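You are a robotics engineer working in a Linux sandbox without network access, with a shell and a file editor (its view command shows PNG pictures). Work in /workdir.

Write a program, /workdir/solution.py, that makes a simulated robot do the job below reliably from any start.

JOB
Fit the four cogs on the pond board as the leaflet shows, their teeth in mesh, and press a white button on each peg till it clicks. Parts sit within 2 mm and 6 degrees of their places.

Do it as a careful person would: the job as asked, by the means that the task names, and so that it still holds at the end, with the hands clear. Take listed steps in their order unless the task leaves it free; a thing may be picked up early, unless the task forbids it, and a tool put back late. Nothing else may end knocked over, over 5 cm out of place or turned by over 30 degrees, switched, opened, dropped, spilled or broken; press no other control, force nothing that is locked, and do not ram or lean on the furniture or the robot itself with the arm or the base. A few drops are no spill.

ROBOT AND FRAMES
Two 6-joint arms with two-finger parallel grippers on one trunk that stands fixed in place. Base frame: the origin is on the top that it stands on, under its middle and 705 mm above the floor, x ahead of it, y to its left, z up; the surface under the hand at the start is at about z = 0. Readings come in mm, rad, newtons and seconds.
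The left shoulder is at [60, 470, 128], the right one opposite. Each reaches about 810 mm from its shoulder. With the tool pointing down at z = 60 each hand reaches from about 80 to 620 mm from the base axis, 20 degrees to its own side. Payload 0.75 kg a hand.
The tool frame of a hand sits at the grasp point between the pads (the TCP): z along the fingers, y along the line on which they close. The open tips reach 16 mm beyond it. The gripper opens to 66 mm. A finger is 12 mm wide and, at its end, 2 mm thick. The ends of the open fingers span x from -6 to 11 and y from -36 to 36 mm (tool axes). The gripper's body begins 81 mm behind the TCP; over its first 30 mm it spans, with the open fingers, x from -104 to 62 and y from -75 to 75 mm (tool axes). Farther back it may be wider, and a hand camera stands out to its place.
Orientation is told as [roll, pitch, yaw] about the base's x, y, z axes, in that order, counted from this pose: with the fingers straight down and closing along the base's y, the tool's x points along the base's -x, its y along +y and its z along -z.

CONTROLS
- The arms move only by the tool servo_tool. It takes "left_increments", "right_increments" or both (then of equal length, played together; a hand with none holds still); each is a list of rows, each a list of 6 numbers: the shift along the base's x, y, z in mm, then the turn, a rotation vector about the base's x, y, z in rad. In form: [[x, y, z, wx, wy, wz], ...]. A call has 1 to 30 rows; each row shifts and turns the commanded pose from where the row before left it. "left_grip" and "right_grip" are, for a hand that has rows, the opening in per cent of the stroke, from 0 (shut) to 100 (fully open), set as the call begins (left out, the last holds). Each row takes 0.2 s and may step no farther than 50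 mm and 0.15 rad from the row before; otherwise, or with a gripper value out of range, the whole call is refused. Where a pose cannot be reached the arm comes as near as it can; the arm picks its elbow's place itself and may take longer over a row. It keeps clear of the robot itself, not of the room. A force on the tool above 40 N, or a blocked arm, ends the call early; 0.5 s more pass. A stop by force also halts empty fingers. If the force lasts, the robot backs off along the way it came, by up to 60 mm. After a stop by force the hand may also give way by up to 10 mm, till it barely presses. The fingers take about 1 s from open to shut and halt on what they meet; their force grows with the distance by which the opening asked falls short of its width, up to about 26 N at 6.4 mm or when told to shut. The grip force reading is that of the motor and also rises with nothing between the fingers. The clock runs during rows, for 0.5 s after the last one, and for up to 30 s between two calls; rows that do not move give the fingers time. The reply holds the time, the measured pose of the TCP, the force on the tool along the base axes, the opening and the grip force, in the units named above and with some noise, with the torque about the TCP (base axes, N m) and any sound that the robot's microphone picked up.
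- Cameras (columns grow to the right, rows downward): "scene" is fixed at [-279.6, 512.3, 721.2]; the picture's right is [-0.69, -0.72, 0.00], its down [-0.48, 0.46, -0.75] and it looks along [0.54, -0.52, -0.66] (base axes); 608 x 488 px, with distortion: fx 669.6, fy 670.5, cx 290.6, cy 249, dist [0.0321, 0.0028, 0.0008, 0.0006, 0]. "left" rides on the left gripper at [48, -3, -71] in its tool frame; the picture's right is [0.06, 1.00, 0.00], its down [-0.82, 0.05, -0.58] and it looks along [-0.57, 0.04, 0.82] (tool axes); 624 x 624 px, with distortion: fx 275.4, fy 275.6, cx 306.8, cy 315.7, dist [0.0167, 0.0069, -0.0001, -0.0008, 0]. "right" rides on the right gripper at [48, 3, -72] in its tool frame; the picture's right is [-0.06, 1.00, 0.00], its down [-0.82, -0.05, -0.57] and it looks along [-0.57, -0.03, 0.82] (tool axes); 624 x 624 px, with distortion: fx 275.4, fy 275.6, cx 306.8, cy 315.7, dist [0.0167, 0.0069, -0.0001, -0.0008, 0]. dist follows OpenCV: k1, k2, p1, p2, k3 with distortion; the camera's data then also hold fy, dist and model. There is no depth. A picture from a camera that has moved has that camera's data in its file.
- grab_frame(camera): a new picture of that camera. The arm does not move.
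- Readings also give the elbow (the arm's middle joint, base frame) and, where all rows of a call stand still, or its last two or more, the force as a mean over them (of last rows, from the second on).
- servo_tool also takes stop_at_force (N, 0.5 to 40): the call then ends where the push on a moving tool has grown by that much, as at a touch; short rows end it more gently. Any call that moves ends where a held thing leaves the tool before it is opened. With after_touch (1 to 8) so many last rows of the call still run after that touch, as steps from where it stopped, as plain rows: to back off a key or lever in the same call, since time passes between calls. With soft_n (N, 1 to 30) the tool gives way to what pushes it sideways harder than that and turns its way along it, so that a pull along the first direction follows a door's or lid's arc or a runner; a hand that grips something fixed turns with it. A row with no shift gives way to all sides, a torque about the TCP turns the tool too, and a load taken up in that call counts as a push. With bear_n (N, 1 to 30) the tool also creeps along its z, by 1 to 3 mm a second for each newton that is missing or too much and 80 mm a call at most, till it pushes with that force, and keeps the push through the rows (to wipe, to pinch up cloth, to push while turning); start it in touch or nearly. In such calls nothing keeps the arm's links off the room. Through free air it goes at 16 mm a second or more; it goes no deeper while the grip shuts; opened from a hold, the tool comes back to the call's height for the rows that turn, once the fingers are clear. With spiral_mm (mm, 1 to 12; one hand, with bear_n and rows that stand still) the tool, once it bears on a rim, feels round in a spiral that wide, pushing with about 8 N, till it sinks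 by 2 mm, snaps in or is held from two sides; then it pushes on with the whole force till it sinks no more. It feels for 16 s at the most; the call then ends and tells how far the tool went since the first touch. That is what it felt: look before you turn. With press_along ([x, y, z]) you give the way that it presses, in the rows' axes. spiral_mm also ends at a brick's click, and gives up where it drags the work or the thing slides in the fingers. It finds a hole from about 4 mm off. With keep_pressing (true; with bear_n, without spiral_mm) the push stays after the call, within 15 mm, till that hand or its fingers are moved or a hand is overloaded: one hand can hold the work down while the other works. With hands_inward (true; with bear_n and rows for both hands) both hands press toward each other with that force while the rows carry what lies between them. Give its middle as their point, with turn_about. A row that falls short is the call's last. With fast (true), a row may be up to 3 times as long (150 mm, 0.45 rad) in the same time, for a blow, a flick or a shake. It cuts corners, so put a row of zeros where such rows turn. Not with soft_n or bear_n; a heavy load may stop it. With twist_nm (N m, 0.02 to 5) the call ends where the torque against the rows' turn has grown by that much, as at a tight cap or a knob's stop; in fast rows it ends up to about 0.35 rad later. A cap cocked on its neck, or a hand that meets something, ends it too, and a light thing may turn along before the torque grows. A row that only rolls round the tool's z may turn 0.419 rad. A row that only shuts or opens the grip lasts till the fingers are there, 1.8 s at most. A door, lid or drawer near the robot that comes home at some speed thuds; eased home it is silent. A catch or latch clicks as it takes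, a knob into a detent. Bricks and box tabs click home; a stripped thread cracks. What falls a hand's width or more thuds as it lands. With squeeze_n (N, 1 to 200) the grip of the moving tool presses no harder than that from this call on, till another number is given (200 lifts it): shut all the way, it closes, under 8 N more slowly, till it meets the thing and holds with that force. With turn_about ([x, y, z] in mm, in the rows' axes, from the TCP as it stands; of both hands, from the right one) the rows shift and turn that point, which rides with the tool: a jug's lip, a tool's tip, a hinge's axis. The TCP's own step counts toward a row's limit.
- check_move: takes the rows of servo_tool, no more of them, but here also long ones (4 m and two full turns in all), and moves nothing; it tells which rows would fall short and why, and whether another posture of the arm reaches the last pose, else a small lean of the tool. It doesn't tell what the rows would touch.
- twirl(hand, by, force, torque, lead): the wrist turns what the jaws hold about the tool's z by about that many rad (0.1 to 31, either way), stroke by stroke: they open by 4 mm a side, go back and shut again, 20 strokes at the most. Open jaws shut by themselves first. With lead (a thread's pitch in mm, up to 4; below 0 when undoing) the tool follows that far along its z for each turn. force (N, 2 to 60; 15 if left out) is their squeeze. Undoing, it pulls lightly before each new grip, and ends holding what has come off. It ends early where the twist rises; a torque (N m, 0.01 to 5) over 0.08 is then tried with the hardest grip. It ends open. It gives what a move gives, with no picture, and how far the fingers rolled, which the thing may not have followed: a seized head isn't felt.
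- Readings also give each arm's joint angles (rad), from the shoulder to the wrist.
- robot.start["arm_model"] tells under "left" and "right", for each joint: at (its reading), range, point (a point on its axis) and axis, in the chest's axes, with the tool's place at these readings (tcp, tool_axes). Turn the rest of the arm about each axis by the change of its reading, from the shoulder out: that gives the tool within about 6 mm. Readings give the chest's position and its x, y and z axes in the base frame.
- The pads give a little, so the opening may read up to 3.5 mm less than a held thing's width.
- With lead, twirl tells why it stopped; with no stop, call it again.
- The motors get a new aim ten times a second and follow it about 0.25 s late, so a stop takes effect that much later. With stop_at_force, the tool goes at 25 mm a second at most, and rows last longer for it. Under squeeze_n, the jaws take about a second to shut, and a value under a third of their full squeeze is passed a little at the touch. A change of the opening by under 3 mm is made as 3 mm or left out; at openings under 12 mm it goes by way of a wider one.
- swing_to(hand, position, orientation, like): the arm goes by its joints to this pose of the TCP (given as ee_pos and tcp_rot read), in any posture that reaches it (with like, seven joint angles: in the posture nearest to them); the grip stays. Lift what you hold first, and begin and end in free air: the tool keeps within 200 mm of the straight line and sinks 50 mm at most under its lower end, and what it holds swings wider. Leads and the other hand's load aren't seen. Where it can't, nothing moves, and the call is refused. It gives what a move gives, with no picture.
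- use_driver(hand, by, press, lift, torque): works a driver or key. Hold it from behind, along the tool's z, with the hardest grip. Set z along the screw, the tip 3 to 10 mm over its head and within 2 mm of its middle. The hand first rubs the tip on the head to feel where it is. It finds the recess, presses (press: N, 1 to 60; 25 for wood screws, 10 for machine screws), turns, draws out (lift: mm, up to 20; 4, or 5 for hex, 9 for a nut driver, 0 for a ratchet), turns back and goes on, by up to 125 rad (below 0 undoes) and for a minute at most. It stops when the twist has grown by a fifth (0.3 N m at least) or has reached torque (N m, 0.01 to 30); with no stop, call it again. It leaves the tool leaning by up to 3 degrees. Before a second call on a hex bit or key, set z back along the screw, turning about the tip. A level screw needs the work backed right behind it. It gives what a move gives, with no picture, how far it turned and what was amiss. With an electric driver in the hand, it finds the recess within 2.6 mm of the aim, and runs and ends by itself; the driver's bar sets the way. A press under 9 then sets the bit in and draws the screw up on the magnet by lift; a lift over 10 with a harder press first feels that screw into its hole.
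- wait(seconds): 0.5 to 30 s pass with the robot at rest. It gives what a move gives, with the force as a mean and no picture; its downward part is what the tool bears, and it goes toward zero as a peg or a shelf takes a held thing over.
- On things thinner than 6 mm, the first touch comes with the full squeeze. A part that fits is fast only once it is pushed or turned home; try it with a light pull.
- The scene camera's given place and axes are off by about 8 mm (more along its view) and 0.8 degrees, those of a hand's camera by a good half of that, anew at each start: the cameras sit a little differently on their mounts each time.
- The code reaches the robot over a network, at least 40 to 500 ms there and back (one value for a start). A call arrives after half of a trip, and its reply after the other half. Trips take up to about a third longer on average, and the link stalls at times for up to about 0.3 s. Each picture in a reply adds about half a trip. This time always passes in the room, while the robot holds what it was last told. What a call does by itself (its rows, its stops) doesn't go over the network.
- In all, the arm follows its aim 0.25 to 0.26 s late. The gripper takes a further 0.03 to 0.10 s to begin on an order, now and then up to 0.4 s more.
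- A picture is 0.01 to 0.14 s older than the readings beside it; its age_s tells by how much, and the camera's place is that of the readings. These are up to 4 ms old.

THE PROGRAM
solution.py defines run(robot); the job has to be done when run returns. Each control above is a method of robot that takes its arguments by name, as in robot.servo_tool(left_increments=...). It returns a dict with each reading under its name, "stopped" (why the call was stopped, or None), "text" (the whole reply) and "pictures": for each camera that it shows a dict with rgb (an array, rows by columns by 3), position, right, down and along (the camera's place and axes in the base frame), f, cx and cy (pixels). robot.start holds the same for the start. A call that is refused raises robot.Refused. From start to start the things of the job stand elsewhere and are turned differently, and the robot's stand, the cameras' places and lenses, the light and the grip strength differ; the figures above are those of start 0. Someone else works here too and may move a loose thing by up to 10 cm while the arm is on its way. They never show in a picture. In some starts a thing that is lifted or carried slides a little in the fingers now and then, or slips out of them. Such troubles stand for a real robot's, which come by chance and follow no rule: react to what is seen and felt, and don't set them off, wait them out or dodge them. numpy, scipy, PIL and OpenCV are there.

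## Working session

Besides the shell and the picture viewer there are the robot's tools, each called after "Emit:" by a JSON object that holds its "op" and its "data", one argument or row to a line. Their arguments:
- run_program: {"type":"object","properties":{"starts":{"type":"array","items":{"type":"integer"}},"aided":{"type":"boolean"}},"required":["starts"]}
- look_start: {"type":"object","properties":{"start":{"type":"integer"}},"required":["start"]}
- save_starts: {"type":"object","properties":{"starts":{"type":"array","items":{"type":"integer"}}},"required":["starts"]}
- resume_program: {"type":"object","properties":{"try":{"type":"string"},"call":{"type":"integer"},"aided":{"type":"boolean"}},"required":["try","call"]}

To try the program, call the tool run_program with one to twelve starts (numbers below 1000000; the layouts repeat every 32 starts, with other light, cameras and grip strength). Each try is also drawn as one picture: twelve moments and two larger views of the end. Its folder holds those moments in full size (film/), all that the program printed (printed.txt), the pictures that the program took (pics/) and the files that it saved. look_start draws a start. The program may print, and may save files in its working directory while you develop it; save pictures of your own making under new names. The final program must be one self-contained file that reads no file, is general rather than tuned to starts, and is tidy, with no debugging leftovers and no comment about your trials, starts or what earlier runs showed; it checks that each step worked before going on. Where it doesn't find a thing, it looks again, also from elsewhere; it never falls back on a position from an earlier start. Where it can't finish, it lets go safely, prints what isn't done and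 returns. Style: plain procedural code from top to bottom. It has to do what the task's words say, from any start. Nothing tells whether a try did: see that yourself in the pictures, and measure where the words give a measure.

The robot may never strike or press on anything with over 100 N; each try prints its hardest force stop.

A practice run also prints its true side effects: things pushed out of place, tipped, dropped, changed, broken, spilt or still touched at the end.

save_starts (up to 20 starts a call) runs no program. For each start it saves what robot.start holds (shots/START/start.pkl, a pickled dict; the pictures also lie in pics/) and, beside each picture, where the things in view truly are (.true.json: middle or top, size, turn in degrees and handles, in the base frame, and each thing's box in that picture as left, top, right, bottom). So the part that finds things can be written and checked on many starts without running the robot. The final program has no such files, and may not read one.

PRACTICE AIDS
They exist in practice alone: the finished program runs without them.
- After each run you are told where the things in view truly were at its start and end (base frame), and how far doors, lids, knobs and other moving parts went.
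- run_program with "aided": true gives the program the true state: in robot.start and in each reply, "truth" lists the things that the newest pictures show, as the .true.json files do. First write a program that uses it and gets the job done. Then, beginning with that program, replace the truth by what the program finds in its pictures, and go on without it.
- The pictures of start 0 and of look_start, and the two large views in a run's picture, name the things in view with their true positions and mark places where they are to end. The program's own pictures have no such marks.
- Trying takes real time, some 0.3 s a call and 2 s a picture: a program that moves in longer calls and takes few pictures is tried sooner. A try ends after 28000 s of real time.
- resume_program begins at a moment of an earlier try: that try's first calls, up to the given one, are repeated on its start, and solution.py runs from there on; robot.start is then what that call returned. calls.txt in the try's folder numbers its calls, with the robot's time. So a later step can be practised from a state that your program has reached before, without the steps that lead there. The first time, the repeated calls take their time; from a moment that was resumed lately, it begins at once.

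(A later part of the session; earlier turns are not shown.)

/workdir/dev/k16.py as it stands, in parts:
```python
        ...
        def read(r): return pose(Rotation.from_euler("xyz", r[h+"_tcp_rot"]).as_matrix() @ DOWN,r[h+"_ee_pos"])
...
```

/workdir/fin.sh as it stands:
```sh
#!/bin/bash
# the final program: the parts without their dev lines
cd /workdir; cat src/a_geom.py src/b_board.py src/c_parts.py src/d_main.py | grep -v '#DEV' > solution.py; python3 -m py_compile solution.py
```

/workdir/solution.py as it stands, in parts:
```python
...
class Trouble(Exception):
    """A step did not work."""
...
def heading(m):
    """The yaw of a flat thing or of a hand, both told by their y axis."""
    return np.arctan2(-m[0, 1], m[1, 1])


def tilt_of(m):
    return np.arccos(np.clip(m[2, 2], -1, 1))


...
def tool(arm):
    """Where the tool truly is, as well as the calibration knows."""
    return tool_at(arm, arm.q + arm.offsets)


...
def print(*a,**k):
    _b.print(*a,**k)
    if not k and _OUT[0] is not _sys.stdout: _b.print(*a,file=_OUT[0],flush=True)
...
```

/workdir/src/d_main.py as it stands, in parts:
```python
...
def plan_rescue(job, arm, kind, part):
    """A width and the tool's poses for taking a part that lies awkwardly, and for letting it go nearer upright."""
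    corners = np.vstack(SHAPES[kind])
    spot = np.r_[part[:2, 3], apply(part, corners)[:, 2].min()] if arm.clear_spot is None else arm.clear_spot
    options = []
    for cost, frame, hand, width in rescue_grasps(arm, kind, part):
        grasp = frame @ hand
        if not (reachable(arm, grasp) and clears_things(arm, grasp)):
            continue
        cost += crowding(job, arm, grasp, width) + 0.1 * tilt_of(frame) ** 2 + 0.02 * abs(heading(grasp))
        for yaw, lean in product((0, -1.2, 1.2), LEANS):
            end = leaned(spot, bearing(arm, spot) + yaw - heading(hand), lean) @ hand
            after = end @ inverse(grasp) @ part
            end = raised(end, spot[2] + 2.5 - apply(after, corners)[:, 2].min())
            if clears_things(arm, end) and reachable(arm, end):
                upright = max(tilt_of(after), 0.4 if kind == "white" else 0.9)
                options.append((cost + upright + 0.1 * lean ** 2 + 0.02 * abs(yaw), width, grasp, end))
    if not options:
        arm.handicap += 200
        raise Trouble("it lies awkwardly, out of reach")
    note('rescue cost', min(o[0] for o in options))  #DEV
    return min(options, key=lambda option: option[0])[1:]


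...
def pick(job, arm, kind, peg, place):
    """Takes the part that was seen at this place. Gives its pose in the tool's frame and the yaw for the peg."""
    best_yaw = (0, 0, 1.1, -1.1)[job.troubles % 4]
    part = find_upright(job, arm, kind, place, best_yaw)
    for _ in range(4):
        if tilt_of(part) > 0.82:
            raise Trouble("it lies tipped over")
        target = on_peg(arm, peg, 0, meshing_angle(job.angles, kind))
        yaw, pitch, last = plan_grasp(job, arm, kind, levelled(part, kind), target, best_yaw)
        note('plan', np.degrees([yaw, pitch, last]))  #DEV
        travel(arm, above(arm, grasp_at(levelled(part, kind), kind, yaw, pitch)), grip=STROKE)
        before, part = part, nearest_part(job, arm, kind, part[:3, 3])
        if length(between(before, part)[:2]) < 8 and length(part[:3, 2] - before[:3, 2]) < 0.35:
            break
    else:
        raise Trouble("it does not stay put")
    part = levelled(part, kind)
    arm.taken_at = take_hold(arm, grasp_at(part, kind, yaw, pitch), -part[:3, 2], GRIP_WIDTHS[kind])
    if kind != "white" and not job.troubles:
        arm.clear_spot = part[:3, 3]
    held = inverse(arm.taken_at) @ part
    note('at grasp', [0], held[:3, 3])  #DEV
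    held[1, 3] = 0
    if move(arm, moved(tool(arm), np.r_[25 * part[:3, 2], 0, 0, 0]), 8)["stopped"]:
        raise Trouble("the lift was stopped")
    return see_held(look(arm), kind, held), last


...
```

```bash
cd /workdir && cp src/d_main.py src/old_d_main_025.py && python3 - <<'P'
p='src/d_main.py'; s=open(p).read()
old='''        if tilt_of(part) > 0.82:
            raise Trouble("it lies tipped over")
'''
new='''        if tilt_of(part) > 0.82:
            arm.blocked.append(heading(tool(arm)))
            raise Trouble("it lies tipped over")
'''
assert old in s; s=s.replace(old,new)
old='''                upright = max(tilt_of(after), 0.4 if kind == "white" else 0.9)
                options.append((cost + upright + 0.1 * lean ** 2 + 0.02 * abs(yaw), width, grasp, end))
'''
new='''                tilt = max(tilt_of(after), 0.4 if kind == "white" else 0.9)
                if kind != "white" and tilt > 1.4:  # it will fall toward its hub, and the less far the better
                    tilt = 1.6 + abs(tilt - 2.3)
                options.append((cost + tilt + 0.1 * lean ** 2 + 0.02 * abs(yaw), width, grasp, end))
'''
assert old in s; s=s.replace(old,new)
open(p,'w').write(s)
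P
./fin.sh; awk 'length>120' solution.py | wc -l; grep -n "note(\|seen(\|DEV\|arm.reply" solution.py; wc -l solution.py
python3 - <<'P'
import ast,re
src=open('/workdir/solution.py').read(); t=ast.parse(src)
names=[n.name for n in t.body if isinstance(n,(ast.FunctionDef,ast.ClassDef))]
for n in t.body:
    if isinstance(n,ast.Assign):
        for x in n.targets:
            names+= [e.id for e in ast.walk(x) if isinstance(e,ast.Name)]
for n in names:
    if len(re.findall(r'\b'+n+r'\b',src))<2: print('unused',n)
for f in t.body:
    if isinstance(f,ast.FunctionDef):
        st={e.id for e in ast.walk(f) if isinstance(e,ast.Name) and isinstance(e.ctx,ast.Store)}|{a.arg for a in f.args.args}
        ld={e.id for e in ast.walk(f) if isinstance(e,ast.Name) and isinstance(e.ctx,ast.Load)}
        if st-ld-{'_'}: print(f.name,'unused',st-ld-{'_'})
P
```

```text
0
1475 solution.py
unused run
```

```bash
cd /workdir && sed -i 's/if kind != "white" and tilt > 1.4:/if kind != "white" and tilt > 1.3:/' src/d_main.py && ./fin.sh && cp solution.py final_v26.py && md5sum solution.py
```

```text
d7359b4f25d1a869c4441909770c8e95  solution.py
```

Emit:
{"op": "run_program", "data": {
  "starts": [330,331,332,333,334,335,336,337,338,339,340,341]
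}}

```text
start 330: the program ran to its end; ended at 643 s after 445 calls; force stops 0; side effects: none; picture: runs/026_start330/film.png
truly, at the start (base frame, mm): cog board middle [294.0, 48.0, 26.0], turned -90.0 degrees; red cog middle [311.0, 373.0, 20.0], turned 78.0 degrees; yellow cog middle [246.0, -131.0, 18.0], turned 19.0 degrees; blue cog middle [332.0, -177.0, 18.0], turned 63.0 degrees; green cog middle [315.0, 258.0, 18.0], turned 40.0 degrees; peg button middle [224.0, 367.0, 15.0], turned -92.0 degrees; peg button middle [226.0, 306.0, 15.0], turned -92.0 degrees; peg button middle [230.0, 246.0, 15.0], turned -92.0 degrees; peg button middle [250.0, -205.0, 15.0], turned -91.0 degrees; wooden play tray middle [287.0, -164.0, 7.0], turned -91.0 degrees; leaflet middle [575.0, 8.0, 133.0], turned -92.0 degrees; wooden play tray middle [273.0, 335.0, 7.0], turned -92.0 degrees; green stacking ring middle [365.0, -315.0, 9.0], turned -90.0 degrees; teal fish ball middle [478.0, 384.0, 52.0], turned -90.0 degrees; yellow stacking ring middle [500.0, -325.0, 61.0], turned -90.0 degrees; orange stacking ring middle [500.0, -325.0, 43.0], turned -90.0 degrees
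truly, at the end (base frame, mm): cog board middle [293.0, 48.0, 26.0], turned -90.0 degrees; red cog middle [285.0, 103.0, 33.0], turned -89.0 degrees; yellow cog middle [316.0, 55.0, 31.0], turned 56.0 degrees; blue cog middle [280.0, 22.0, 31.0], turned 99.0 degrees; green cog middle [320.0, -12.0, 31.0], turned -3.0 degrees; peg button middle [279.0, 22.0, 53.0], turned -123.0 degrees; peg button middle [315.0, 55.0, 53.0], turned -116.0 degrees; peg button middle [285.0, 102.0, 53.0], turned -123.0 degrees; peg button middle [320.0, -12.0, 53.0], turned -67.0 degrees; blue stacking ring middle [285.0, -370.0, 9.0], turned -90.0 degrees; wooden play tray middle [273.0, 335.0, 7.0], turned -92.0 degrees; red cube block middle [330.0, -440.0, 16.0], turned -90.0 degrees; blue cylinder block middle [308.0, -493.0, 19.0], turned -73.0 degrees; green stacking ring middle [365.0, -315.0, 9.0], turned -90.0 degrees; yellow triangle block middle [335.0, -543.0, 19.0], turned -56.0 degrees; shape sorter lid middle [463.0, -515.0, 89.0], turned to -0.0 degrees (shut 0.0, open 115.0)
truly, parts that move: left birch drawer slides from 0 (shut) to 304 (open) mm: 0 at the start, 0 to 0 on the way, 0 at the end; shape sorter lid turns from 0 (shut) to 115 (open) degrees: -0 at the start, -0 to -0 on the way, -0 at the end
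All cogs are in mesh, and all buttons have clicked.

start 331: the program ran to its end; ended at 629 s after 432 calls; force stops 0; side effects: none; picture: runs/026_start331/film.png
truly, at the start (base frame, mm): cog board middle [316.0, 38.0, 26.0], turned -86.0 degrees; red cog middle [336.0, 384.0, 20.0], turned 80.0 degrees; yellow cog middle [251.0, -143.0, 18.0], turned 20.0 degrees; blue cog middle [339.0, -187.0, 18.0], turned 64.0 degrees; green cog middle [345.0, 269.0, 18.0], turned 42.0 degrees; peg button middle [250.0, 374.0, 15.0], turned -90.0 degrees; peg button middle [254.0, 314.0, 15.0], turned -90.0 degrees; peg button middle [260.0, 254.0, 15.0], turned -90.0 degrees; peg button middle [257.0, -217.0, 15.0], turned -90.0 degrees; wooden play tray middle [293.0, -175.0, 7.0], turned -90.0 degrees; leaflet middle [566.0, 12.0, 133.0], turned -81.0 degrees; green stacking ring middle [365.0, -315.0, 9.0], turned -90.0 degrees; yellow stacking ring middle [500.0, -325.0, 61.0], turned -90.0 degrees; orange stacking ring middle [500.0, -325.0, 43.0], turned -90.0 degrees; red stacking ring middle [500.0, -325.0, 25.0], turned -90.0 degrees; wooden play tray middle [300.0, 344.0, 7.0], turned -90.0 degrees
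truly, at the end (base frame, mm): cog board middle [316.0, 38.0, 26.0], turned -86.0 degrees; red cog middle [304.0, 92.0, 33.0], turned -88.0 degrees; yellow cog middle [337.0, 46.0, 31.0], turned 59.0 degrees; blue cog middle [304.0, 11.0, 31.0], turned 100.0 degrees; green cog middle [346.0, -20.0, 31.0], turned 1.0 degrees; peg button middle [304.0, 11.0, 53.0], turned -125.0 degrees; peg button middle [337.0, 46.0, 53.0], turned -127.0 degrees; peg button middle [304.0, 92.0, 53.0], turned -120.0 degrees; peg button middle [346.0, -20.0, 53.0], turned -61.0 degrees; blue stacking ring middle [285.0, -370.0, 9.0], turned -90.0 degrees; red cube block middle [330.0, -440.0, 16.0], turned -90.0 degrees; wooden play tray middle [300.0, 344.0, 7.0], turned -90.0 degrees; blue cylinder block middle [308.0, -493.0, 19.0], turned -73.0 degrees; green stacking ring middle [365.0, -315.0, 9.0], turned -90.0 degrees; yellow triangle block middle [335.0, -543.0, 19.0], turned -56.0 degrees; teal fish ball middle [478.0, 384.0, 52.0], turned -90.0 degrees
truly, parts that move: shape sorter lid turns from 0 (shut) to 115 (open) degrees: -0 at the start, -0 to -0 on the way, -0 at the end; top grey drawer slides from 0 (shut) to 296 (open) mm: 0 at the start, 0 to 0 on the way, 0 at the end
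All cogs are in mesh, and all buttons have clicked.

start 332: the program ran to its end; ended at 515 s after 452 calls; force stops 0; side effects: none; picture: runs/026_start332/film.png
truly, at the start (base frame, mm): cog board middle [328.0, 48.0, 26.0], turned -88.0 degrees; red cog middle [302.0, 395.0, 20.0], turned 79.0 degrees; yellow cog middle [251.0, -143.0, 18.0], turned 20.0 degrees; blue cog middle [339.0, -187.0, 18.0], turned 64.0 degrees; green cog middle [310.0, 280.0, 18.0], turned 41.0 degrees; peg button middle [216.0, 386.0, 15.0], turned -91.0 degrees; peg button middle [220.0, 326.0, 15.0], turned -91.0 degrees; peg button middle [225.0, 266.0, 15.0], turned -91.0 degrees; peg button middle [257.0, -217.0, 15.0], turned -90.0 degrees; wooden play tray middle [293.0, -175.0, 7.0], turned -90.0 degrees; leaflet middle [553.0, -12.0, 133.0], turned -82.0 degrees; green stacking ring middle [365.0, -315.0, 9.0], turned -90.0 degrees; wooden play tray middle [266.0, 356.0, 7.0], turned -91.0 degrees; yellow stacking ring middle [500.0, -325.0, 61.0], turned -90.0 degrees; orange stacking ring middle [500.0, -325.0, 43.0], turned -90.0 degrees; teal fish ball middle [478.0, 384.0, 52.0], turned -90.0 degrees
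truly, at the end (base frame, mm): cog board middle [327.0, 48.0, 26.0], turned -88.0 degrees; red cog middle [317.0, 102.0, 33.0], turned -90.0 degrees; yellow cog middle [349.0, 55.0, 31.0], turned 56.0 degrees; blue cog middle [314.0, 21.0, 31.0], turned 101.0 degrees; green cog middle [356.0, -11.0, 31.0], turned -4.0 degrees; peg button middle [314.0, 21.0, 53.0], turned -121.0 degrees; peg button middle [349.0, 55.0, 53.0], turned -120.0 degrees; peg button middle [317.0, 101.0, 53.0], turned -119.0 degrees; peg button middle [356.0, -11.0, 53.0], turned -61.0 degrees; blue stacking ring middle [285.0, -370.0, 9.0], turned -90.0 degrees; wooden play tray middle [266.0, 356.0, 7.0], turned -91.0 degrees; red cube block middle [330.0, -440.0, 16.0], turned -90.0 degrees; blue cylinder block middle [308.0, -493.0, 19.0], turned -73.0 degrees; green stacking ring middle [365.0, -315.0, 9.0], turned -90.0 degrees; yellow triangle block middle [335.0, -543.0, 19.0], turned -56.0 degrees; teal fish ball middle [478.0, 384.0, 52.0], turned -90.0 degrees
truly, parts that move: left birch drawer slides from 0 (shut) to 304 (open) mm: 0 at the start, 0 to 0 on the way, 0 at the end; shape sorter lid turns from 0 (shut) to 115 (open) degrees: -0 at the start, -0 to -0 on the way, -0 at the end; top grey drawer slides from 0 (shut) to 296 (open) mm: 0 at the start, 0 to 0 on the way, 0 at the end
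All cogs are in mesh, and all buttons have clicked.

start 333: the program ran to its end; ended at 729 s after 459 calls; force stops 0; side effects: none; picture: runs/026_start333/film.png
truly, at the start (base frame, mm): cog board middle [339.0, 46.0, 26.0], turned -83.0 degrees; red cog middle [326.0, 361.0, 20.0], turned 82.0 degrees; yellow cog middle [251.0, -143.0, 18.0], turned 20.0 degrees; blue cog middle [339.0, -187.0, 18.0], turned 64.0 degrees; green cog middle [338.0, 246.0, 18.0], turned 44.0 degrees; peg button middle [240.0, 348.0, 15.0], turned -88.0 degrees; peg button middle [246.0, 288.0, 15.0], turned -88.0 degrees; peg button middle [254.0, 229.0, 15.0], turned -88.0 degrees; peg button middle [257.0, -217.0, 15.0], turned -90.0 degrees; wooden play tray middle [293.0, -175.0, 7.0], turned -90.0 degrees; wooden play tray middle [291.0, 320.0, 7.0], turned -88.0 degrees; leaflet middle [542.0, 40.0, 133.0], turned -89.0 degrees; teal fish ball middle [478.0, 384.0, 52.0], turned -90.0 degrees; green stacking ring middle [365.0, -315.0, 9.0], turned -90.0 degrees; orange stacking ring middle [500.0, -325.0, 43.0], turned -90.0 degrees; green and orange spiky ball middle [579.0, 369.0, 59.0], turned 11.0 degrees
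truly, at the end (base frame, mm): cog board middle [338.0, 46.0, 26.0], turned -83.0 degrees; red cog middle [324.0, 98.0, 33.0], turned -84.0 degrees; yellow cog middle [360.0, 55.0, 31.0], turned 63.0 degrees; blue cog middle [328.0, 17.0, 31.0], turned 103.0 degrees; green cog middle [372.0, -11.0, 31.0], turned 4.0 degrees; peg button middle [328.0, 18.0, 53.0], turned -117.0 degrees; peg button middle [324.0, 98.0, 53.0], turned -116.0 degrees; peg button middle [360.0, 54.0, 53.0], turned -116.0 degrees; peg button middle [372.0, -11.0, 53.0], turned -66.0 degrees; blue stacking ring middle [285.0, -370.0, 9.0], turned -90.0 degrees; red cube block middle [330.0, -440.0, 16.0], turned -90.0 degrees; wooden play tray middle [291.0, 320.0, 7.0], turned -88.0 degrees; blue cylinder block middle [308.0, -493.0, 19.0], turned -73.0 degrees; green stacking ring middle [365.0, -315.0, 9.0], turned -90.0 degrees; yellow triangle block middle [335.0, -543.0, 19.0], turned -56.0 degrees; shape sorter lid middle [463.0, -515.0, 89.0], turned to -0.0 degrees (shut 0.0, open 115.0)
truly, parts that move: left birch drawer slides from 0 (shut) to 304 (open) mm: 0 at the start, 0 to 0 on the way, 0 at the end; shape sorter lid turns from 0 (shut) to 115 (open) degrees: -0 at the start, -0 to -0 on the way, -0 at the end
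The red part: the move was stopped.
All cogs are in mesh, and all buttons have clicked.

start 334: the program ran to its end; ended at 576 s after 400 calls; force stops 0; side effects: none; picture: runs/026_start334/film.png
truly, at the start (base frame, mm): cog board middle [257.0, 37.0, 26.0], turned 98.0 degrees; red cog middle [316.0, 371.0, 20.0], turned 84.0 degrees; yellow cog middle [251.0, -143.0, 18.0], turned 20.0 degrees; blue cog middle [339.0, -187.0, 18.0], turned 64.0 degrees; green cog middle [333.0, 257.0, 18.0], turned 46.0 degrees; peg button middle [231.0, 355.0, 15.0], turned -86.0 degrees; peg button middle [239.0, 296.0, 15.0], turned -86.0 degrees; peg button middle [249.0, 236.0, 15.0], turned -86.0 degrees; peg button middle [257.0, -217.0, 15.0], turned -90.0 degrees; wooden play tray middle [283.0, 329.0, 7.0], turned -86.0 degrees; leaflet middle [534.0, 37.0, 133.0], turned -87.0 degrees; wooden play tray middle [293.0, -175.0, 7.0], turned -90.0 degrees; teal fish ball middle [478.0, 384.0, 52.0], turned -90.0 degrees; green and orange spiky ball middle [579.0, 369.0, 59.0], turned 11.0 degrees; clear scalloped dish middle [531.0, 408.0, 15.0], turned -90.0 degrees; pink and blue spiky ball middle [536.0, 469.0, 59.0], turned 13.0 degrees
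truly, at the end (base frame, mm): cog board middle [257.0, 37.0, 26.0], turned 98.0 degrees; red cog middle [273.0, -15.0, 33.0], turned 98.0 degrees; yellow cog middle [236.0, 28.0, 31.0], turned 63.0 degrees; blue cog middle [267.0, 65.0, 31.0], turned 106.0 degrees; green cog middle [222.0, 93.0, 31.0], turned 3.0 degrees; peg button middle [267.0, 65.0, 53.0], turned -118.0 degrees; peg button middle [222.0, 93.0, 53.0], turned -119.0 degrees; peg button middle [236.0, 28.0, 53.0], turned -129.0 degrees; peg button middle [272.0, -16.0, 53.0], turned -58.0 degrees; blue stacking ring middle [285.0, -370.0, 9.0], turned -90.0 degrees; wooden play tray middle [283.0, 329.0, 7.0], turned -86.0 degrees; red cube block middle [330.0, -440.0, 16.0], turned -90.0 degrees; blue cylinder block middle [308.0, -493.0, 19.0], turned -73.0 degrees; green stacking ring middle [365.0, -315.0, 9.0], turned -90.0 degrees; yellow triangle block middle [335.0, -543.0, 19.0], turned -56.0 degrees; teal fish ball middle [478.0, 384.0, 52.0], turned -90.0 degrees
truly, parts that move: left birch drawer slides from 0 (shut) to 304 (open) mm: 0 at the start, 0 to 0 on the way, 0 at the end; shape sorter lid turns from 0 (shut) to 115 (open) degrees: -0 at the start, -0 to -0 on the way, -0 at the end; top grey drawer slides from 0 (shut) to 296 (open) mm: 0 at the start, 0 to 0 on the way, 0 at the end
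All cogs are in mesh, and all buttons have clicked.

start 335: the program ran to its end; ended at 531 s after 422 calls; force stops 0; side effects: none; picture: runs/026_start335/film.png
truly, at the start (base frame, mm): cog board middle [270.0, 59.0, 26.0], turned -16.0 degrees; red cog middle [329.0, 350.0, 20.0], turned 80.0 degrees; yellow cog middle [255.0, -143.0, 18.0], turned 23.0 degrees; blue cog middle [345.0, -183.0, 18.0], turned 67.0 degrees; green cog middle [338.0, 235.0, 18.0], turned 42.0 degrees; peg button middle [243.0, 340.0, 15.0], turned -90.0 degrees; peg button middle [247.0, 280.0, 15.0], turned -90.0 degrees; peg button middle [253.0, 220.0, 15.0], turned -90.0 degrees; peg button middle [265.0, -217.0, 15.0], turned -87.0 degrees; wooden play tray middle [293.0, 310.0, 7.0], turned -90.0 degrees; wooden play tray middle [298.0, -173.0, 7.0], turned -87.0 degrees; teal fish ball middle [478.0, 384.0, 52.0], turned -90.0 degrees; leaflet middle [548.0, -8.0, 133.0], turned -83.0 degrees; green and orange spiky ball middle [579.0, 369.0, 59.0], turned 11.0 degrees; green stacking ring middle [365.0, -315.0, 9.0], turned -90.0 degrees; clear scalloped dish middle [531.0, 408.0, 15.0], turned -90.0 degrees
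truly, at the end (base frame, mm): cog board middle [270.0, 59.0, 26.0], turned -16.0 degrees; red cog middle [216.0, 66.0, 33.0], turned -16.0 degrees; yellow cog middle [270.0, 82.0, 31.0], turned 56.0 degrees; blue cog middle [292.0, 38.0, 31.0], turned 94.0 degrees; green cog middle [335.0, 67.0, 31.0], turned 9.0 degrees; peg button middle [335.0, 67.0, 53.0], turned -116.0 degrees; peg button middle [270.0, 81.0, 53.0], turned -119.0 degrees; peg button middle [216.0, 66.0, 53.0], turned -123.0 degrees; peg button middle [291.0, 38.0, 53.0], turned -54.0 degrees; blue stacking ring middle [285.0, -370.0, 9.0], turned -90.0 degrees; wooden play tray middle [293.0, 310.0, 7.0], turned -90.0 degrees; red cube block middle [330.0, -440.0, 16.0], turned -90.0 degrees; blue cylinder block middle [308.0, -493.0, 19.0], turned -73.0 degrees; green stacking ring middle [365.0, -315.0, 9.0], turned -90.0 degrees; yellow triangle block middle [335.0, -543.0, 19.0], turned -56.0 degrees; teal fish ball middle [478.0, 384.0, 52.0], turned -90.0 degrees
truly, parts that move: shape sorter lid turns from 0 (shut) to 115 (open) degrees: -0 at the start, -0 to -0 on the way, -0 at the end
All cogs are in mesh, and all buttons have clicked.

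start 336: the program ran to its end; ended at 466 s after 392 calls; force stops 0; side effects: none; picture: runs/026_start336/film.png
truly, at the start (base frame, mm): cog board middle [335.0, 101.0, 26.0], turned -92.0 degrees; red cog middle [318.0, 433.0, 20.0], turned 79.0 degrees; yellow cog middle [251.0, -94.0, 18.0], turned 24.0 degrees; blue cog middle [341.0, -132.0, 18.0], turned 68.0 degrees; green cog middle [325.0, 318.0, 18.0], turned 41.0 degrees; peg button middle [232.0, 425.0, 15.0], turned -91.0 degrees; peg button middle [235.0, 365.0, 15.0], turned -91.0 degrees; peg button middle [240.0, 305.0, 15.0], turned -91.0 degrees; peg button middle [262.0, -167.0, 15.0], turned -86.0 degrees; wooden play tray middle [295.0, -123.0, 7.0], turned -86.0 degrees; leaflet middle [569.0, 78.0, 133.0], turned -88.0 degrees; wooden play tray middle [281.0, 394.0, 7.0], turned -91.0 degrees; green stacking ring middle [365.0, -265.0, 9.0], turned -90.0 degrees; teal fish ball middle [478.0, 434.0, 52.0], turned -90.0 degrees; yellow stacking ring middle [500.0, -275.0, 61.0], turned -90.0 degrees; blue stacking ring middle [285.0, -320.0, 9.0], turned -90.0 degrees
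truly, at the end (base frame, mm): cog board middle [335.0, 101.0, 26.0], turned -92.0 degrees; red cog middle [329.0, 156.0, 33.0], turned -93.0 degrees; yellow cog middle [357.0, 107.0, 31.0], turned 16.0 degrees; blue cog middle [320.0, 75.0, 31.0], turned 95.0 degrees; green cog middle [359.0, 40.0, 31.0], turned 22.0 degrees; peg button middle [320.0, 75.0, 53.0], turned -120.0 degrees; peg button middle [357.0, 106.0, 53.0], turned -122.0 degrees; peg button middle [329.0, 156.0, 53.0], turned -116.0 degrees; peg button middle [359.0, 40.0, 53.0], turned -56.0 degrees; wooden play tray middle [281.0, 394.0, 7.0], turned -91.0 degrees; red cube block middle [330.0, -390.0, 16.0], turned -90.0 degrees; blue cylinder block middle [308.0, -443.0, 19.0], turned -73.0 degrees; blue stacking ring middle [285.0, -320.0, 9.0], turned -90.0 degrees; yellow triangle block middle [335.0, -493.0, 19.0], turned -56.0 degrees; green stacking ring middle [365.0, -265.0, 9.0], turned -90.0 degrees; shape sorter lid middle [463.0, -465.0, 89.0], turned to -0.0 degrees (shut 0.0, open 115.0)
truly, parts that move: left birch drawer slides from 0 (shut) to 304 (open) mm: 0 at the start, 0 to 0 on the way, 0 at the end; shape sorter lid turns from 0 (shut) to 115 (open) degrees: -0 at the start, -0 to -0 on the way, -0 at the end; top grey drawer slides from 0 (shut) to 296 (open) mm: 0 at the start, 0 to 0 on the way, 0 at the end
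All cogs are in mesh, and all buttons have clicked.

start 337: the program ran to its end; ended at 524 s after 412 calls; force stops 0; side effects: none; picture: runs/026_start337/film.png
truly, at the start (base frame, mm): cog board middle [261.0, 50.0, 26.0], turned -89.0 degrees; red cog middle [330.0, 370.0, 20.0], turned 77.0 degrees; yellow cog middle [273.0, -133.0, 18.0], turned 16.0 degrees; blue cog middle [358.0, -182.0, 18.0], turned 60.0 degrees; green cog middle [334.0, 255.0, 18.0], turned 39.0 degrees; peg button middle [243.0, 364.0, 15.0], turned -93.0 degrees; peg button middle [245.0, 304.0, 15.0], turned -93.0 degrees; peg button middle [248.0, 244.0, 15.0], turned -93.0 degrees; peg button middle [274.0, -207.0, 15.0], turned -94.0 degrees; wooden play tray middle [313.0, -167.0, 7.0], turned -94.0 degrees; leaflet middle [540.0, -25.0, 133.0], turned -90.0 degrees; wooden play tray middle [292.0, 332.0, 7.0], turned -93.0 degrees; teal fish ball middle [478.0, 384.0, 52.0], turned -90.0 degrees; green stacking ring middle [365.0, -315.0, 9.0], turned -90.0 degrees; yellow stacking ring middle [500.0, -325.0, 61.0], turned -90.0 degrees; blue stacking ring middle [285.0, -370.0, 9.0], turned -90.0 degrees
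truly, at the end (base frame, mm): cog board middle [261.0, 50.0, 26.0], turned -89.0 degrees; red cog middle [252.0, 104.0, 33.0], turned -89.0 degrees; yellow cog middle [284.0, 56.0, 31.0], turned 54.0 degrees; blue cog middle [247.0, 23.0, 31.0], turned 99.0 degrees; green cog middle [289.0, -10.0, 31.0], turned 24.0 degrees; peg button middle [248.0, 23.0, 53.0], turned -128.0 degrees; peg button middle [283.0, 56.0, 53.0], turned -125.0 degrees; peg button middle [252.0, 104.0, 53.0], turned -125.0 degrees; peg button middle [288.0, -10.0, 53.0], turned -61.0 degrees; blue stacking ring middle [285.0, -370.0, 9.0], turned -90.0 degrees; wooden play tray middle [292.0, 332.0, 7.0], turned -93.0 degrees; red cube block middle [330.0, -440.0, 16.0], turned -90.0 degrees; blue cylinder block middle [308.0, -493.0, 19.0], turned -73.0 degrees; green stacking ring middle [365.0, -315.0, 9.0], turned -90.0 degrees; yellow triangle block middle [335.0, -543.0, 19.0], turned -56.0 degrees; shape sorter lid middle [463.0, -515.0, 89.0], turned to -0.0 degrees (shut 0.0, open 115.0)
truly, parts that move: left birch drawer slides from 0 (shut) to 304 (open) mm: 0 at the start, 0 to 0 on the way, 0 at the end; shape sorter lid turns from 0 (shut) to 115 (open) degrees: -0 at the start, -0 to -0 on the way, -0 at the end; top grey drawer slides from 0 (shut) to 296 (open) mm: 0 at the start, 0 to 0 on the way, 0 at the end
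All cogs are in mesh, and all buttons have clicked.

start 338: the program ran to its end; ended at 667 s after 397 calls; force stops 0; side effects: none; picture: runs/026_start338/film.png
truly, at the start (base frame, mm): cog board middle [306.0, 48.0, 26.0], turned -152.0 degrees; red cog middle [317.0, 370.0, 20.0], turned 76.0 degrees; yellow cog middle [251.0, -143.0, 18.0], turned 20.0 degrees; blue cog middle [339.0, -187.0, 18.0], turned 64.0 degrees; green cog middle [317.0, 255.0, 18.0], turned 38.0 degrees; peg button middle [230.0, 367.0, 15.0], turned -94.0 degrees; peg button middle [230.0, 307.0, 15.0], turned -94.0 degrees; peg button middle [231.0, 247.0, 15.0], turned -94.0 degrees; peg button middle [257.0, -217.0, 15.0], turned -90.0 degrees; wooden play tray middle [293.0, -175.0, 7.0], turned -90.0 degrees; leaflet middle [595.0, 0.0, 133.0], turned -87.0 degrees; green stacking ring middle [365.0, -315.0, 9.0], turned -90.0 degrees; wooden play tray middle [278.0, 333.0, 7.0], turned -94.0 degrees; yellow stacking ring middle [500.0, -325.0, 61.0], turned -90.0 degrees; orange stacking ring middle [500.0, -325.0, 43.0], turned -90.0 degrees; red stacking ring middle [500.0, -325.0, 25.0], turned -90.0 degrees
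truly, at the end (base frame, mm): cog board middle [306.0, 48.0, 26.0], turned -152.0 degrees; red cog middle [350.0, 80.0, 33.0], turned -152.0 degrees; yellow cog middle [322.0, 31.0, 31.0], turned 62.0 degrees; blue cog middle [276.0, 48.0, 31.0], turned 88.0 degrees; green cog middle [265.0, -4.0, 31.0], turned -9.0 degrees; peg button middle [322.0, 31.0, 53.0], turned -122.0 degrees; peg button middle [350.0, 80.0, 53.0], turned -122.0 degrees; peg button middle [276.0, 48.0, 53.0], turned -128.0 degrees; peg button middle [265.0, -4.0, 53.0], turned -52.0 degrees; blue stacking ring middle [285.0, -370.0, 9.0], turned -90.0 degrees; wooden play tray middle [278.0, 333.0, 7.0], turned -94.0 degrees; red cube block middle [330.0, -440.0, 16.0], turned -90.0 degrees; green stacking ring middle [365.0, -315.0, 9.0], turned -90.0 degrees; blue cylinder block middle [308.0, -493.0, 19.0], turned -73.0 degrees; yellow triangle block middle [335.0, -543.0, 19.0], turned -56.0 degrees; teal fish ball middle [478.0, 384.0, 52.0], turned -90.0 degrees
truly, parts that move: left birch drawer slides from 0 (shut) to 304 (open) mm: 0 at the start, 0 to 0 on the way, 0 at the end; shape sorter lid turns from 0 (shut) to 115 (open) degrees: -0 at the start, -0 to -0 on the way, -0 at the end; top grey drawer slides from 0 (shut) to 296 (open) mm: 0 at the start, 0 to 0 on the way, 0 at the end
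All cogs are in mesh, and all buttons have clicked.

start 339: the program ran to its end; ended at 619 s after 409 calls; force stops 0; side effects: none; picture: runs/026_start339/film.png
truly, at the start (base frame, mm): cog board middle [251.0, 68.0, 26.0], turned 3.0 degrees; red cog middle [334.0, 363.0, 20.0], turned 79.0 degrees; yellow cog middle [249.0, -133.0, 18.0], turned 36.0 degrees; blue cog middle [346.0, -151.0, 18.0], turned 80.0 degrees; green cog middle [341.0, 248.0, 18.0], turned 41.0 degrees; peg button middle [248.0, 354.0, 15.0], turned -91.0 degrees; peg button middle [251.0, 294.0, 15.0], turned -91.0 degrees; peg button middle [256.0, 234.0, 15.0], turned -91.0 degrees; peg button middle [276.0, -203.0, 15.0], turned -74.0 degrees; wooden play tray middle [299.0, -152.0, 7.0], turned -74.0 degrees; leaflet middle [585.0, 12.0, 133.0], turned -95.0 degrees; green stacking ring middle [365.0, -315.0, 9.0], turned -90.0 degrees; yellow stacking ring middle [500.0, -325.0, 61.0], turned -90.0 degrees; wooden play tray middle [298.0, 323.0, 7.0], turned -91.0 degrees; red stacking ring middle [500.0, -325.0, 25.0], turned -90.0 degrees; ring stacker middle [500.0, -325.0, 72.0], turned -90.0 degrees
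truly, at the end (base frame, mm): cog board middle [251.0, 68.0, 26.0], turned 3.0 degrees; red cog middle [197.0, 57.0, 33.0], turned 2.0 degrees; yellow cog middle [244.0, 89.0, 31.0], turned 75.0 degrees; blue cog middle [278.0, 55.0, 31.0], turned 113.0 degrees; green cog middle [310.0, 97.0, 31.0], turned -3.0 degrees; peg button middle [198.0, 57.0, 53.0], turned -131.0 degrees; peg button middle [310.0, 97.0, 53.0], turned -123.0 degrees; peg button middle [244.0, 89.0, 53.0], turned -128.0 degrees; peg button middle [278.0, 55.0, 53.0], turned -41.0 degrees; blue stacking ring middle [285.0, -370.0, 9.0], turned -90.0 degrees; wooden play tray middle [298.0, 323.0, 7.0], turned -91.0 degrees; red cube block middle [330.0, -440.0, 16.0], turned -90.0 degrees; blue cylinder block middle [308.0, -493.0, 19.0], turned -73.0 degrees; green stacking ring middle [365.0, -315.0, 9.0], turned -90.0 degrees; teal fish ball middle [478.0, 384.0, 52.0], turned -90.0 degrees; yellow triangle block middle [335.0, -543.0, 19.0], turned -56.0 degrees
truly, parts that move: shape sorter lid turns from 0 (shut) to 115 (open) degrees: -0 at the start, -0 to -0 on the way, -0 at the end; top grey drawer slides from 0 (shut) to 296 (open) mm: 0 at the start, 0 to 0 on the way, 0 at the end
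All cogs are in mesh, and all buttons have clicked.

start 340: the program ran to its end; ended at 607 s after 460 calls; force stops 0; side effects: none; picture: runs/026_start340/film.png
truly, at the start (base frame, mm): cog board middle [316.0, 47.0, 26.0], turned -96.0 degrees; red cog middle [307.0, 363.0, 20.0], turned 83.0 degrees; yellow cog middle [249.0, -140.0, 18.0], turned 18.0 degrees; blue cog middle [336.0, -186.0, 18.0], turned 62.0 degrees; green cog middle [321.0, 249.0, 18.0], turned 45.0 degrees; peg button middle [221.0, 349.0, 15.0], turned -87.0 degrees; peg button middle [228.0, 290.0, 15.0], turned -87.0 degrees; peg button middle [237.0, 230.0, 15.0], turned -87.0 degrees; peg button middle [253.0, -214.0, 15.0], turned -92.0 degrees; wooden play tray middle [290.0, -173.0, 7.0], turned -92.0 degrees; leaflet middle [609.0, -13.0, 133.0], turned -89.0 degrees; wooden play tray middle [273.0, 322.0, 7.0], turned -87.0 degrees; green stacking ring middle [365.0, -315.0, 9.0], turned -90.0 degrees; yellow stacking ring middle [500.0, -325.0, 61.0], turned -90.0 degrees; orange stacking ring middle [500.0, -325.0, 43.0], turned -90.0 degrees; teal fish ball middle [478.0, 384.0, 52.0], turned -90.0 degrees
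truly, at the end (base frame, mm): cog board middle [316.0, 48.0, 26.0], turned -96.0 degrees; red cog middle [314.0, 102.0, 33.0], turned -97.0 degrees; yellow cog middle [338.0, 51.0, 31.0], turned 47.0 degrees; blue cog middle [299.0, 23.0, 31.0], turned 89.0 degrees; green cog middle [335.0, -15.0, 31.0], turned 18.0 degrees; peg button middle [338.0, 51.0, 53.0], turned -116.0 degrees; peg button middle [314.0, 102.0, 53.0], turned -115.0 degrees; peg button middle [299.0, 23.0, 53.0], turned -117.0 degrees; peg button middle [335.0, -15.0, 53.0], turned -63.0 degrees; blue stacking ring middle [285.0, -370.0, 9.0], turned -90.0 degrees; wooden play tray middle [273.0, 322.0, 7.0], turned -87.0 degrees; red cube block middle [330.0, -440.0, 16.0], turned -90.0 degrees; blue cylinder block middle [308.0, -493.0, 19.0], turned -73.0 degrees; green stacking ring middle [365.0, -315.0, 9.0], turned -90.0 degrees; yellow triangle block middle [335.0, -543.0, 19.0], turned -56.0 degrees; teal fish ball middle [478.0, 384.0, 52.0], turned -90.0 degrees
truly, parts that move: left birch drawer slides from 0 (shut) to 304 (open) mm: 0 at the start, 0 to 0 on the way, 0 at the end; shape sorter lid turns from 0 (shut) to 115 (open) degrees: -0 at the start, -0 to -0 on the way, -0 at the end; top grey drawer slides from 0 (shut) to 296 (open) mm: 0 at the start, 0 to 0 on the way, 0 at the end
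All cogs are in mesh, and all buttons have clicked.

start 341: the program ran to its end; ended at 738 s after 479 calls; force stops 0; side effects: none; picture: runs/026_start341/film.png
truly, at the start (base frame, mm): cog board middle [237.0, 25.0, 26.0], turned -6.0 degrees; red cog middle [323.0, 317.0, 20.0], turned 77.0 degrees; yellow cog middle [256.0, -139.0, 18.0], turned 18.0 degrees; blue cog middle [342.0, -186.0, 18.0], turned 62.0 degrees; green cog middle [326.0, 202.0, 18.0], turned 39.0 degrees; peg button middle [237.0, 312.0, 15.0], turned -93.0 degrees; peg button middle [238.0, 252.0, 15.0], turned -93.0 degrees; peg button middle [240.0, 191.0, 15.0], turned -93.0 degrees; peg button middle [259.0, -213.0, 15.0], turned -92.0 degrees; wooden play tray middle [297.0, -172.0, 7.0], turned -92.0 degrees; wooden play tray middle [285.0, 279.0, 7.0], turned -93.0 degrees; leaflet middle [560.0, 41.0, 133.0], turned -89.0 degrees; green stacking ring middle [365.0, -315.0, 9.0], turned -90.0 degrees; teal fish ball middle [478.0, 384.0, 52.0], turned -90.0 degrees; yellow stacking ring middle [500.0, -325.0, 61.0], turned -90.0 degrees; orange stacking ring middle [500.0, -325.0, 43.0], turned -90.0 degrees
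truly, at the end (base frame, mm): cog board middle [237.0, 25.0, 26.0], turned -6.0 degrees; red cog middle [182.0, 23.0, 33.0], turned -6.0 degrees; yellow cog middle [233.0, 48.0, 31.0], turned 66.0 degrees; blue cog middle [262.0, 8.0, 31.0], turned 107.0 degrees; green cog middle [299.0, 45.0, 31.0], turned 17.0 degrees; peg button middle [182.0, 23.0, 53.0], turned -132.0 degrees; peg button middle [299.0, 45.0, 53.0], turned -123.0 degrees; peg button middle [233.0, 48.0, 53.0], turned -128.0 degrees; peg button middle [262.0, 9.0, 53.0], turned -60.0 degrees; blue stacking ring middle [285.0, -370.0, 9.0], turned -90.0 degrees; red cube block middle [330.0, -440.0, 16.0], turned -90.0 degrees; wooden play tray middle [285.0, 279.0, 7.0], turned -93.0 degrees; blue cylinder block middle [308.0, -493.0, 19.0], turned -73.0 degrees; green stacking ring middle [365.0, -315.0, 9.0], turned -90.0 degrees; teal fish ball middle [478.0, 384.0, 52.0], turned -90.0 degrees; yellow triangle block middle [335.0, -543.0, 19.0], turned -56.0 degrees
truly, parts that move: top grey drawer slides from 0 (shut) to 296 (open) mm: 0 at the start, 0 to 0 on the way, 0 at the end; shape sorter lid turns from 0 (shut) to 115 (open) degrees: -0 at the start, -0 to -0 on the way, -0 at the end
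The red part: the move was stopped.
The red part: it is not seen in the fingers.
All cogs are in mesh, and all buttons have clicked.
```

```bash
cd /workdir && md5sum solution.py final_v26.py runs/026_start341/solution.py; ls runs/026_start341 runs/026_start341/film; python3 - <<'P'
import numpy as np
# board x,y,yaw ; red, yellow, blue, green (x,y,yaw) as told at the end of each try
D={330:[(293,48,-90),(285,103,-89),(316,55,56),(280,22,99),(320,-12,-3)],
331:[(316,38,-86),(304,92,-88),(337,46,59),(304,11,100),(346,-20,1)],
332:[(327,48,-88),(317,102,-90),(349,55,56),(314,21,101),(356,-11,-4)],
333:[(338,46,-83),(324,98,-84),(360,55,63),(328,17,103),(372,-11,4)],
334:[(257,37,98),(273,-15,98),(236,28,63),(267,65,106),(222,93,3)],
335:[(270,59,-16),(216,66,-16),(270,82,56),(292,38,94),(335,67,9)],
336:[(335,101,-92),(329,156,-93),(357,107,16),(320,75,95),(359,40,22)],
337:[(261,50,-89),(252,104,-89),(284,56,54),(247,23,99),(289,-10,24)],
338:[(306,48,-152),(350,80,-152),(322,31,62),(276,48,88),(265,-4,-9)],
339:[(251,68,3),(197,57,2),(244,89,75),(278,55,113),(310,97,-3)],
340:[(316,48,-96),(314,102,-97),(338,51,47),(299,23,89),(335,-15,18)],
341:[(237,25,-6),(182,23,-6),(233,48,66),(262,8,107),(299,45,17)]}
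PEG=[(-54.27,-8.21),(-5.9,22),(26.86,-14.41),(60.93,26.16)]
per=[360,36,360/14,30]; aim=[0,35.6,8,24]
for s,(b,*c) in D.items():
    a=np.radians(b[2]); R=np.array([[np.cos(a),-np.sin(a)],[np.sin(a),np.cos(a)]])
    print(s,'mm',[round(float(np.linalg.norm(R@p+b[:2]-np.array(q[:2]))),1) for p,q in zip(PEG,c)],'deg',[round(((q[2]-b[2]-t+P/2)%P)-P/2,1) for q,t,P in zip(c,aim,per)])
P
grep -n -i "stop\|left the\|slip" runs/026_start333/calls.txt runs/026_start341/calls.txt | grep -v stop_at_force | cut -c1-260 | head
```

```text
d7359b4f25d1a869c4441909770c8e95  solution.py
d7359b4f25d1a869c4441909770c8e95  final_v26.py
d7359b4f25d1a869c4441909770c8e95  runs/026_start341/solution.py
runs/026_start341:
calls.txt
film
film.png
pics
printed.txt
solution.py

runs/026_start341/film:
00_0s.png
01_24s.png
02_61s.png
03_87s.png
04_130s.png
05_169s.png
06_243s.png
07_302s.png
08_421s.png
09_521s.png
10_678s.png
11_738s.png
330 mm [0.8, 1.5, 1.7, 1.3] deg [1.0, 2.4, 1.0, 3.0]
331 mm [0.4, 0.8, 0.9, 1.0] deg [-2.0, 1.4, -2.0, 3.0]
332 mm [0.1, 0.4, 0.6, 1.2] deg [-2.0, 0.4, 1.0, 0.0]
333 mm [1.2, 1.0, 1.2, 0.7] deg [-1.0, 2.4, -2.0, 3.0]
334 mm [0.7, 0.1, 0.8, 0.9] deg [0.0, 1.4, 0.0, 1.0]
335 mm [0.4, 0.5, 0.3, 0.9] deg [0.0, 0.4, -0.9, 1.0]
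336 mm [0.6, 0.9, 0.5, 0.8] deg [-1.0, 0.4, -1.0, 0.0]
337 mm [0.2, 1.1, 0.1, 0.9] deg [0.0, -0.6, -0.0, -1.0]
338 mm [0.7, 0.6, 0.5, 0.6] deg [0.0, -1.6, 0.6, -1.0]
339 mm [0.2, 0.7, 0.6, 0.6] deg [-1.0, 0.4, -0.9, 0.0]
340 mm [1.0, 0.8, 0.2, 0.7] deg [-1.0, -0.6, -3.0, 0.0]
341 mm [0.5, 0.7, 0.2, 1.4] deg [0.0, 0.4, 2.1, -1.0]
```

View /workdir/runs/026_start341/film.png

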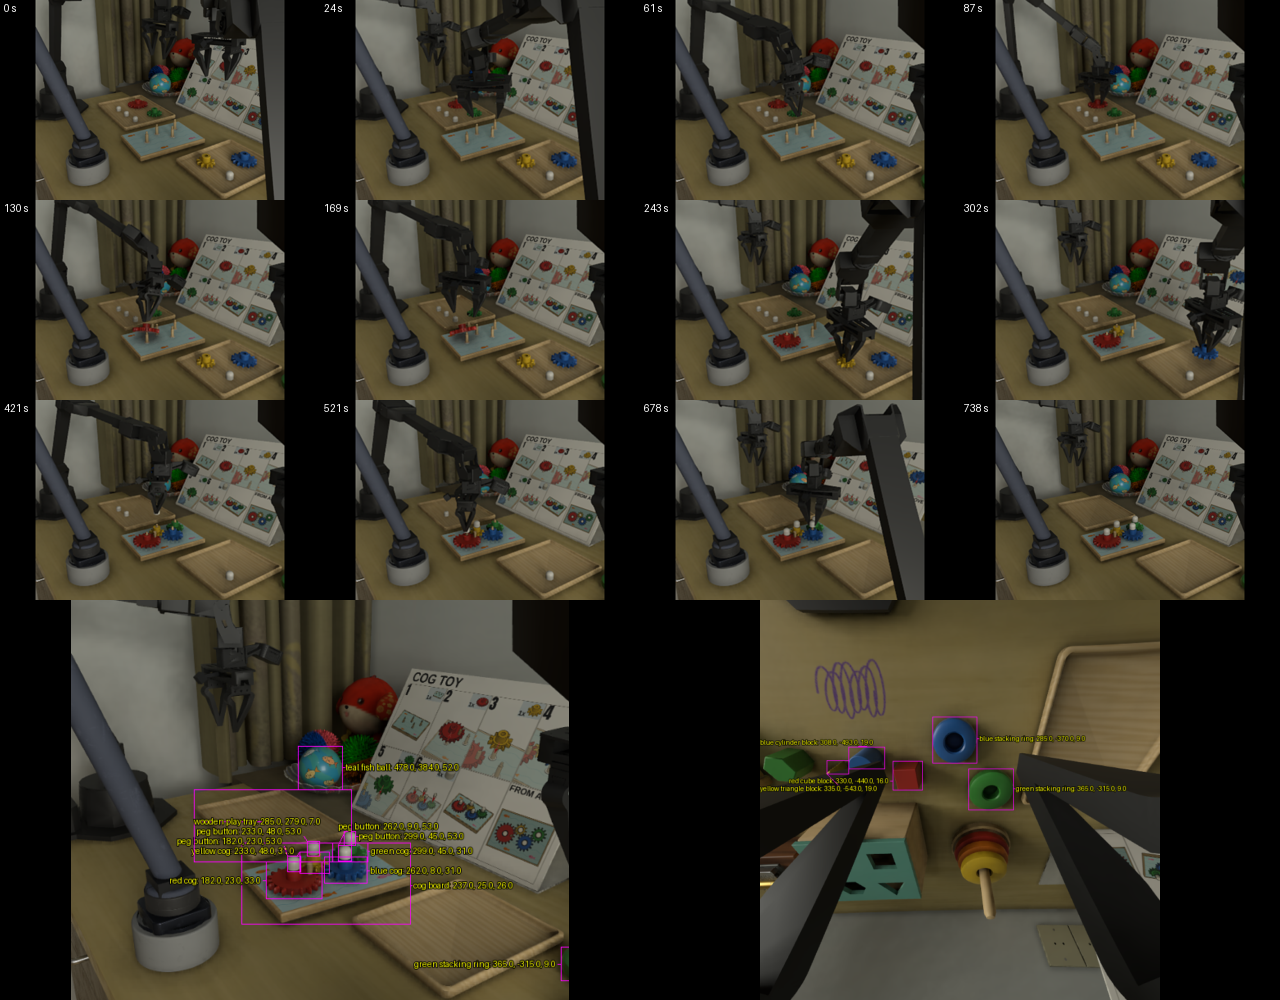

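```bash
cd /workdir && head -3 runs/026_start341/calls.txt | cut -c1-200; for r in 333 341; do echo == $r; awk 'NR>=28 && NR<=100' runs/026_start$r/calls.txt | cut -c1-90 | paste - - | head -40; ls runs/026_start$r/pics | grep png | sed -n 14,42p | tr '\n' ' '; echo; done
```

```text
1 3.0 s servo_tool
2 4.2 s servo_tool
3 6.9 s servo_tool
== 333
28 51.4 s grab_frame	29 56.5 s servo_tool
30 57.8 s servo_tool	31 58.1 s grab_frame
32 61.6 s servo_tool	33 62.9 s servo_tool
34 63.2 s grab_frame	35 65.8 s servo_tool
36 67.1 s servo_tool	37 67.5 s grab_frame
38 72.2 s servo_tool	39 73.5 s servo_tool
40 73.9 s grab_frame	41 76.6 s servo_tool
42 77.9 s servo_tool	43 78.3 s grab_frame
44 83.6 s servo_tool	45 85.1 s servo_tool
46 85.5 s grab_frame	47 87.0 s servo_tool
48 89.9 s servo_tool	49 91.2 s servo_tool
50 93.4 s servo_tool	51 95.5 s servo_tool
52 96.0 s grab_frame	53 98.2 s servo_tool
54 103.2 s servo_tool	55 104.7 s servo_tool
56 106.6 s servo_tool	57 108.5 s servo_tool
58 111.2 s servo_tool	59 112.5 s servo_tool
60 112.9 s grab_frame	61 117.5 s servo_tool
62 118.8 s servo_tool	63 119.1 s grab_frame
64 122.9 s servo_tool	65 123.4 s grab_frame
66 127.3 s servo_tool	67 131.0 s servo_tool
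68 132.3 s servo_tool	69 132.7 s grab_frame
70 136.5 s servo_tool	71 139.0 s servo_tool
72 140.3 s servo_tool	73 141.6 s servo_tool
74 143.6 s servo_tool	75 145.8 s servo_tool
76 146.3 s grab_frame	77 148.0 s servo_tool
78 152.6 s servo_tool	79 153.9 s servo_tool
80 154.3 s grab_frame	81 156.8 s servo_tool
82 157.2 s grab_frame	83 159.0 s servo_tool
84 160.8 s servo_tool	85 162.7 s servo_tool
86 164.7 s servo_tool	87 165.1 s grab_frame
88 167.0 s servo_tool	89 168.8 s servo_tool
90 171.2 s servo_tool	91 171.5 s grab_frame
92 173.1 s servo_tool	93 176.6 s servo_tool
94 177.9 s servo_tool	95 180.9 s servo_tool
96 182.3 s servo_tool	97 182.8 s grab_frame
98 185.8 s servo_tool	99 186.3 s grab_frame
100 189.3 s servo_tool	
048_left.png 052_left.png 056_left.png 060_left.png 068_left.png 078_left.png 082_left.png 084_left.png 089_left.png 098_left.png 103_left.png 105_left.png 111_left.png 115_left.png 123_right.png 125_right.png 130_right.png 137_right.png 141_right.png 144_right.png 151_right.png 156_right.png 161_right.png 163_right.png 167_right.png 175_right.png 180_right.png 182_right.png 187_right.png 
== 341
28 49.8 s grab_frame	29 54.8 s servo_tool
30 56.1 s servo_tool	31 56.4 s grab_frame
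32 59.8 s servo_tool	33 61.0 s servo_tool
34 61.4 s grab_frame	35 64.0 s servo_tool
36 65.3 s servo_tool	37 65.6 s grab_frame
38 70.2 s servo_tool	39 71.5 s servo_tool
40 71.8 s grab_frame	41 74.3 s servo_tool
42 75.5 s servo_tool	43 75.8 s grab_frame
44 79.1 s servo_tool	45 80.5 s servo_tool
46 80.8 s grab_frame	47 82.4 s servo_tool
48 85.4 s servo_tool	49 86.6 s servo_tool
50 87.9 s servo_tool	51 89.2 s servo_tool
52 91.2 s servo_tool	53 93.2 s servo_tool
54 93.6 s grab_frame	55 95.6 s servo_tool
56 100.6 s servo_tool	57 102.1 s servo_tool
58 104.1 s servo_tool	59 106.0 s servo_tool
60 107.8 s servo_tool	61 109.0 s servo_tool
62 109.3 s grab_frame	63 114.5 s servo_tool
64 115.7 s servo_tool	65 116.1 s grab_frame
66 119.0 s servo_tool	67 119.3 s grab_frame
68 122.7 s servo_tool	69 125.3 s servo_tool
70 126.6 s servo_tool	71 126.9 s grab_frame
72 130.0 s servo_tool	73 132.7 s servo_tool
74 133.9 s servo_tool	75 135.1 s servo_tool
76 136.4 s servo_tool	77 138.2 s servo_tool
78 140.2 s servo_tool	79 140.6 s grab_frame
80 142.3 s servo_tool	81 143.5 s servo_tool
82 145.3 s servo_tool	83 147.4 s servo_tool
84 149.2 s servo_tool	85 151.1 s servo_tool
86 153.6 s servo_tool	87 154.8 s servo_tool
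88 155.1 s grab_frame	89 160.2 s servo_tool
90 161.5 s servo_tool	91 161.8 s grab_frame
92 165.3 s servo_tool	93 165.7 s grab_frame
94 169.3 s servo_tool	95 172.0 s servo_tool
96 173.2 s servo_tool	97 173.6 s grab_frame
98 177.3 s servo_tool	99 180.0 s servo_tool
100 181.2 s servo_tool	
047_left.png 051_left.png 055_left.png 058_left.png 069_left.png 079_left.png 083_left.png 085_left.png 090_left.png 100_left.png 110_left.png 114_left.png 116_left.png 121_left.png 129_left.png 134_left.png 136_left.png 143_left.png 147_left.png 154_right.png 156_right.png 161_right.png 168_right.png 172_right.png 174_right.png 184_right.png 189_right.png 193_right.png 195_right.png 
```

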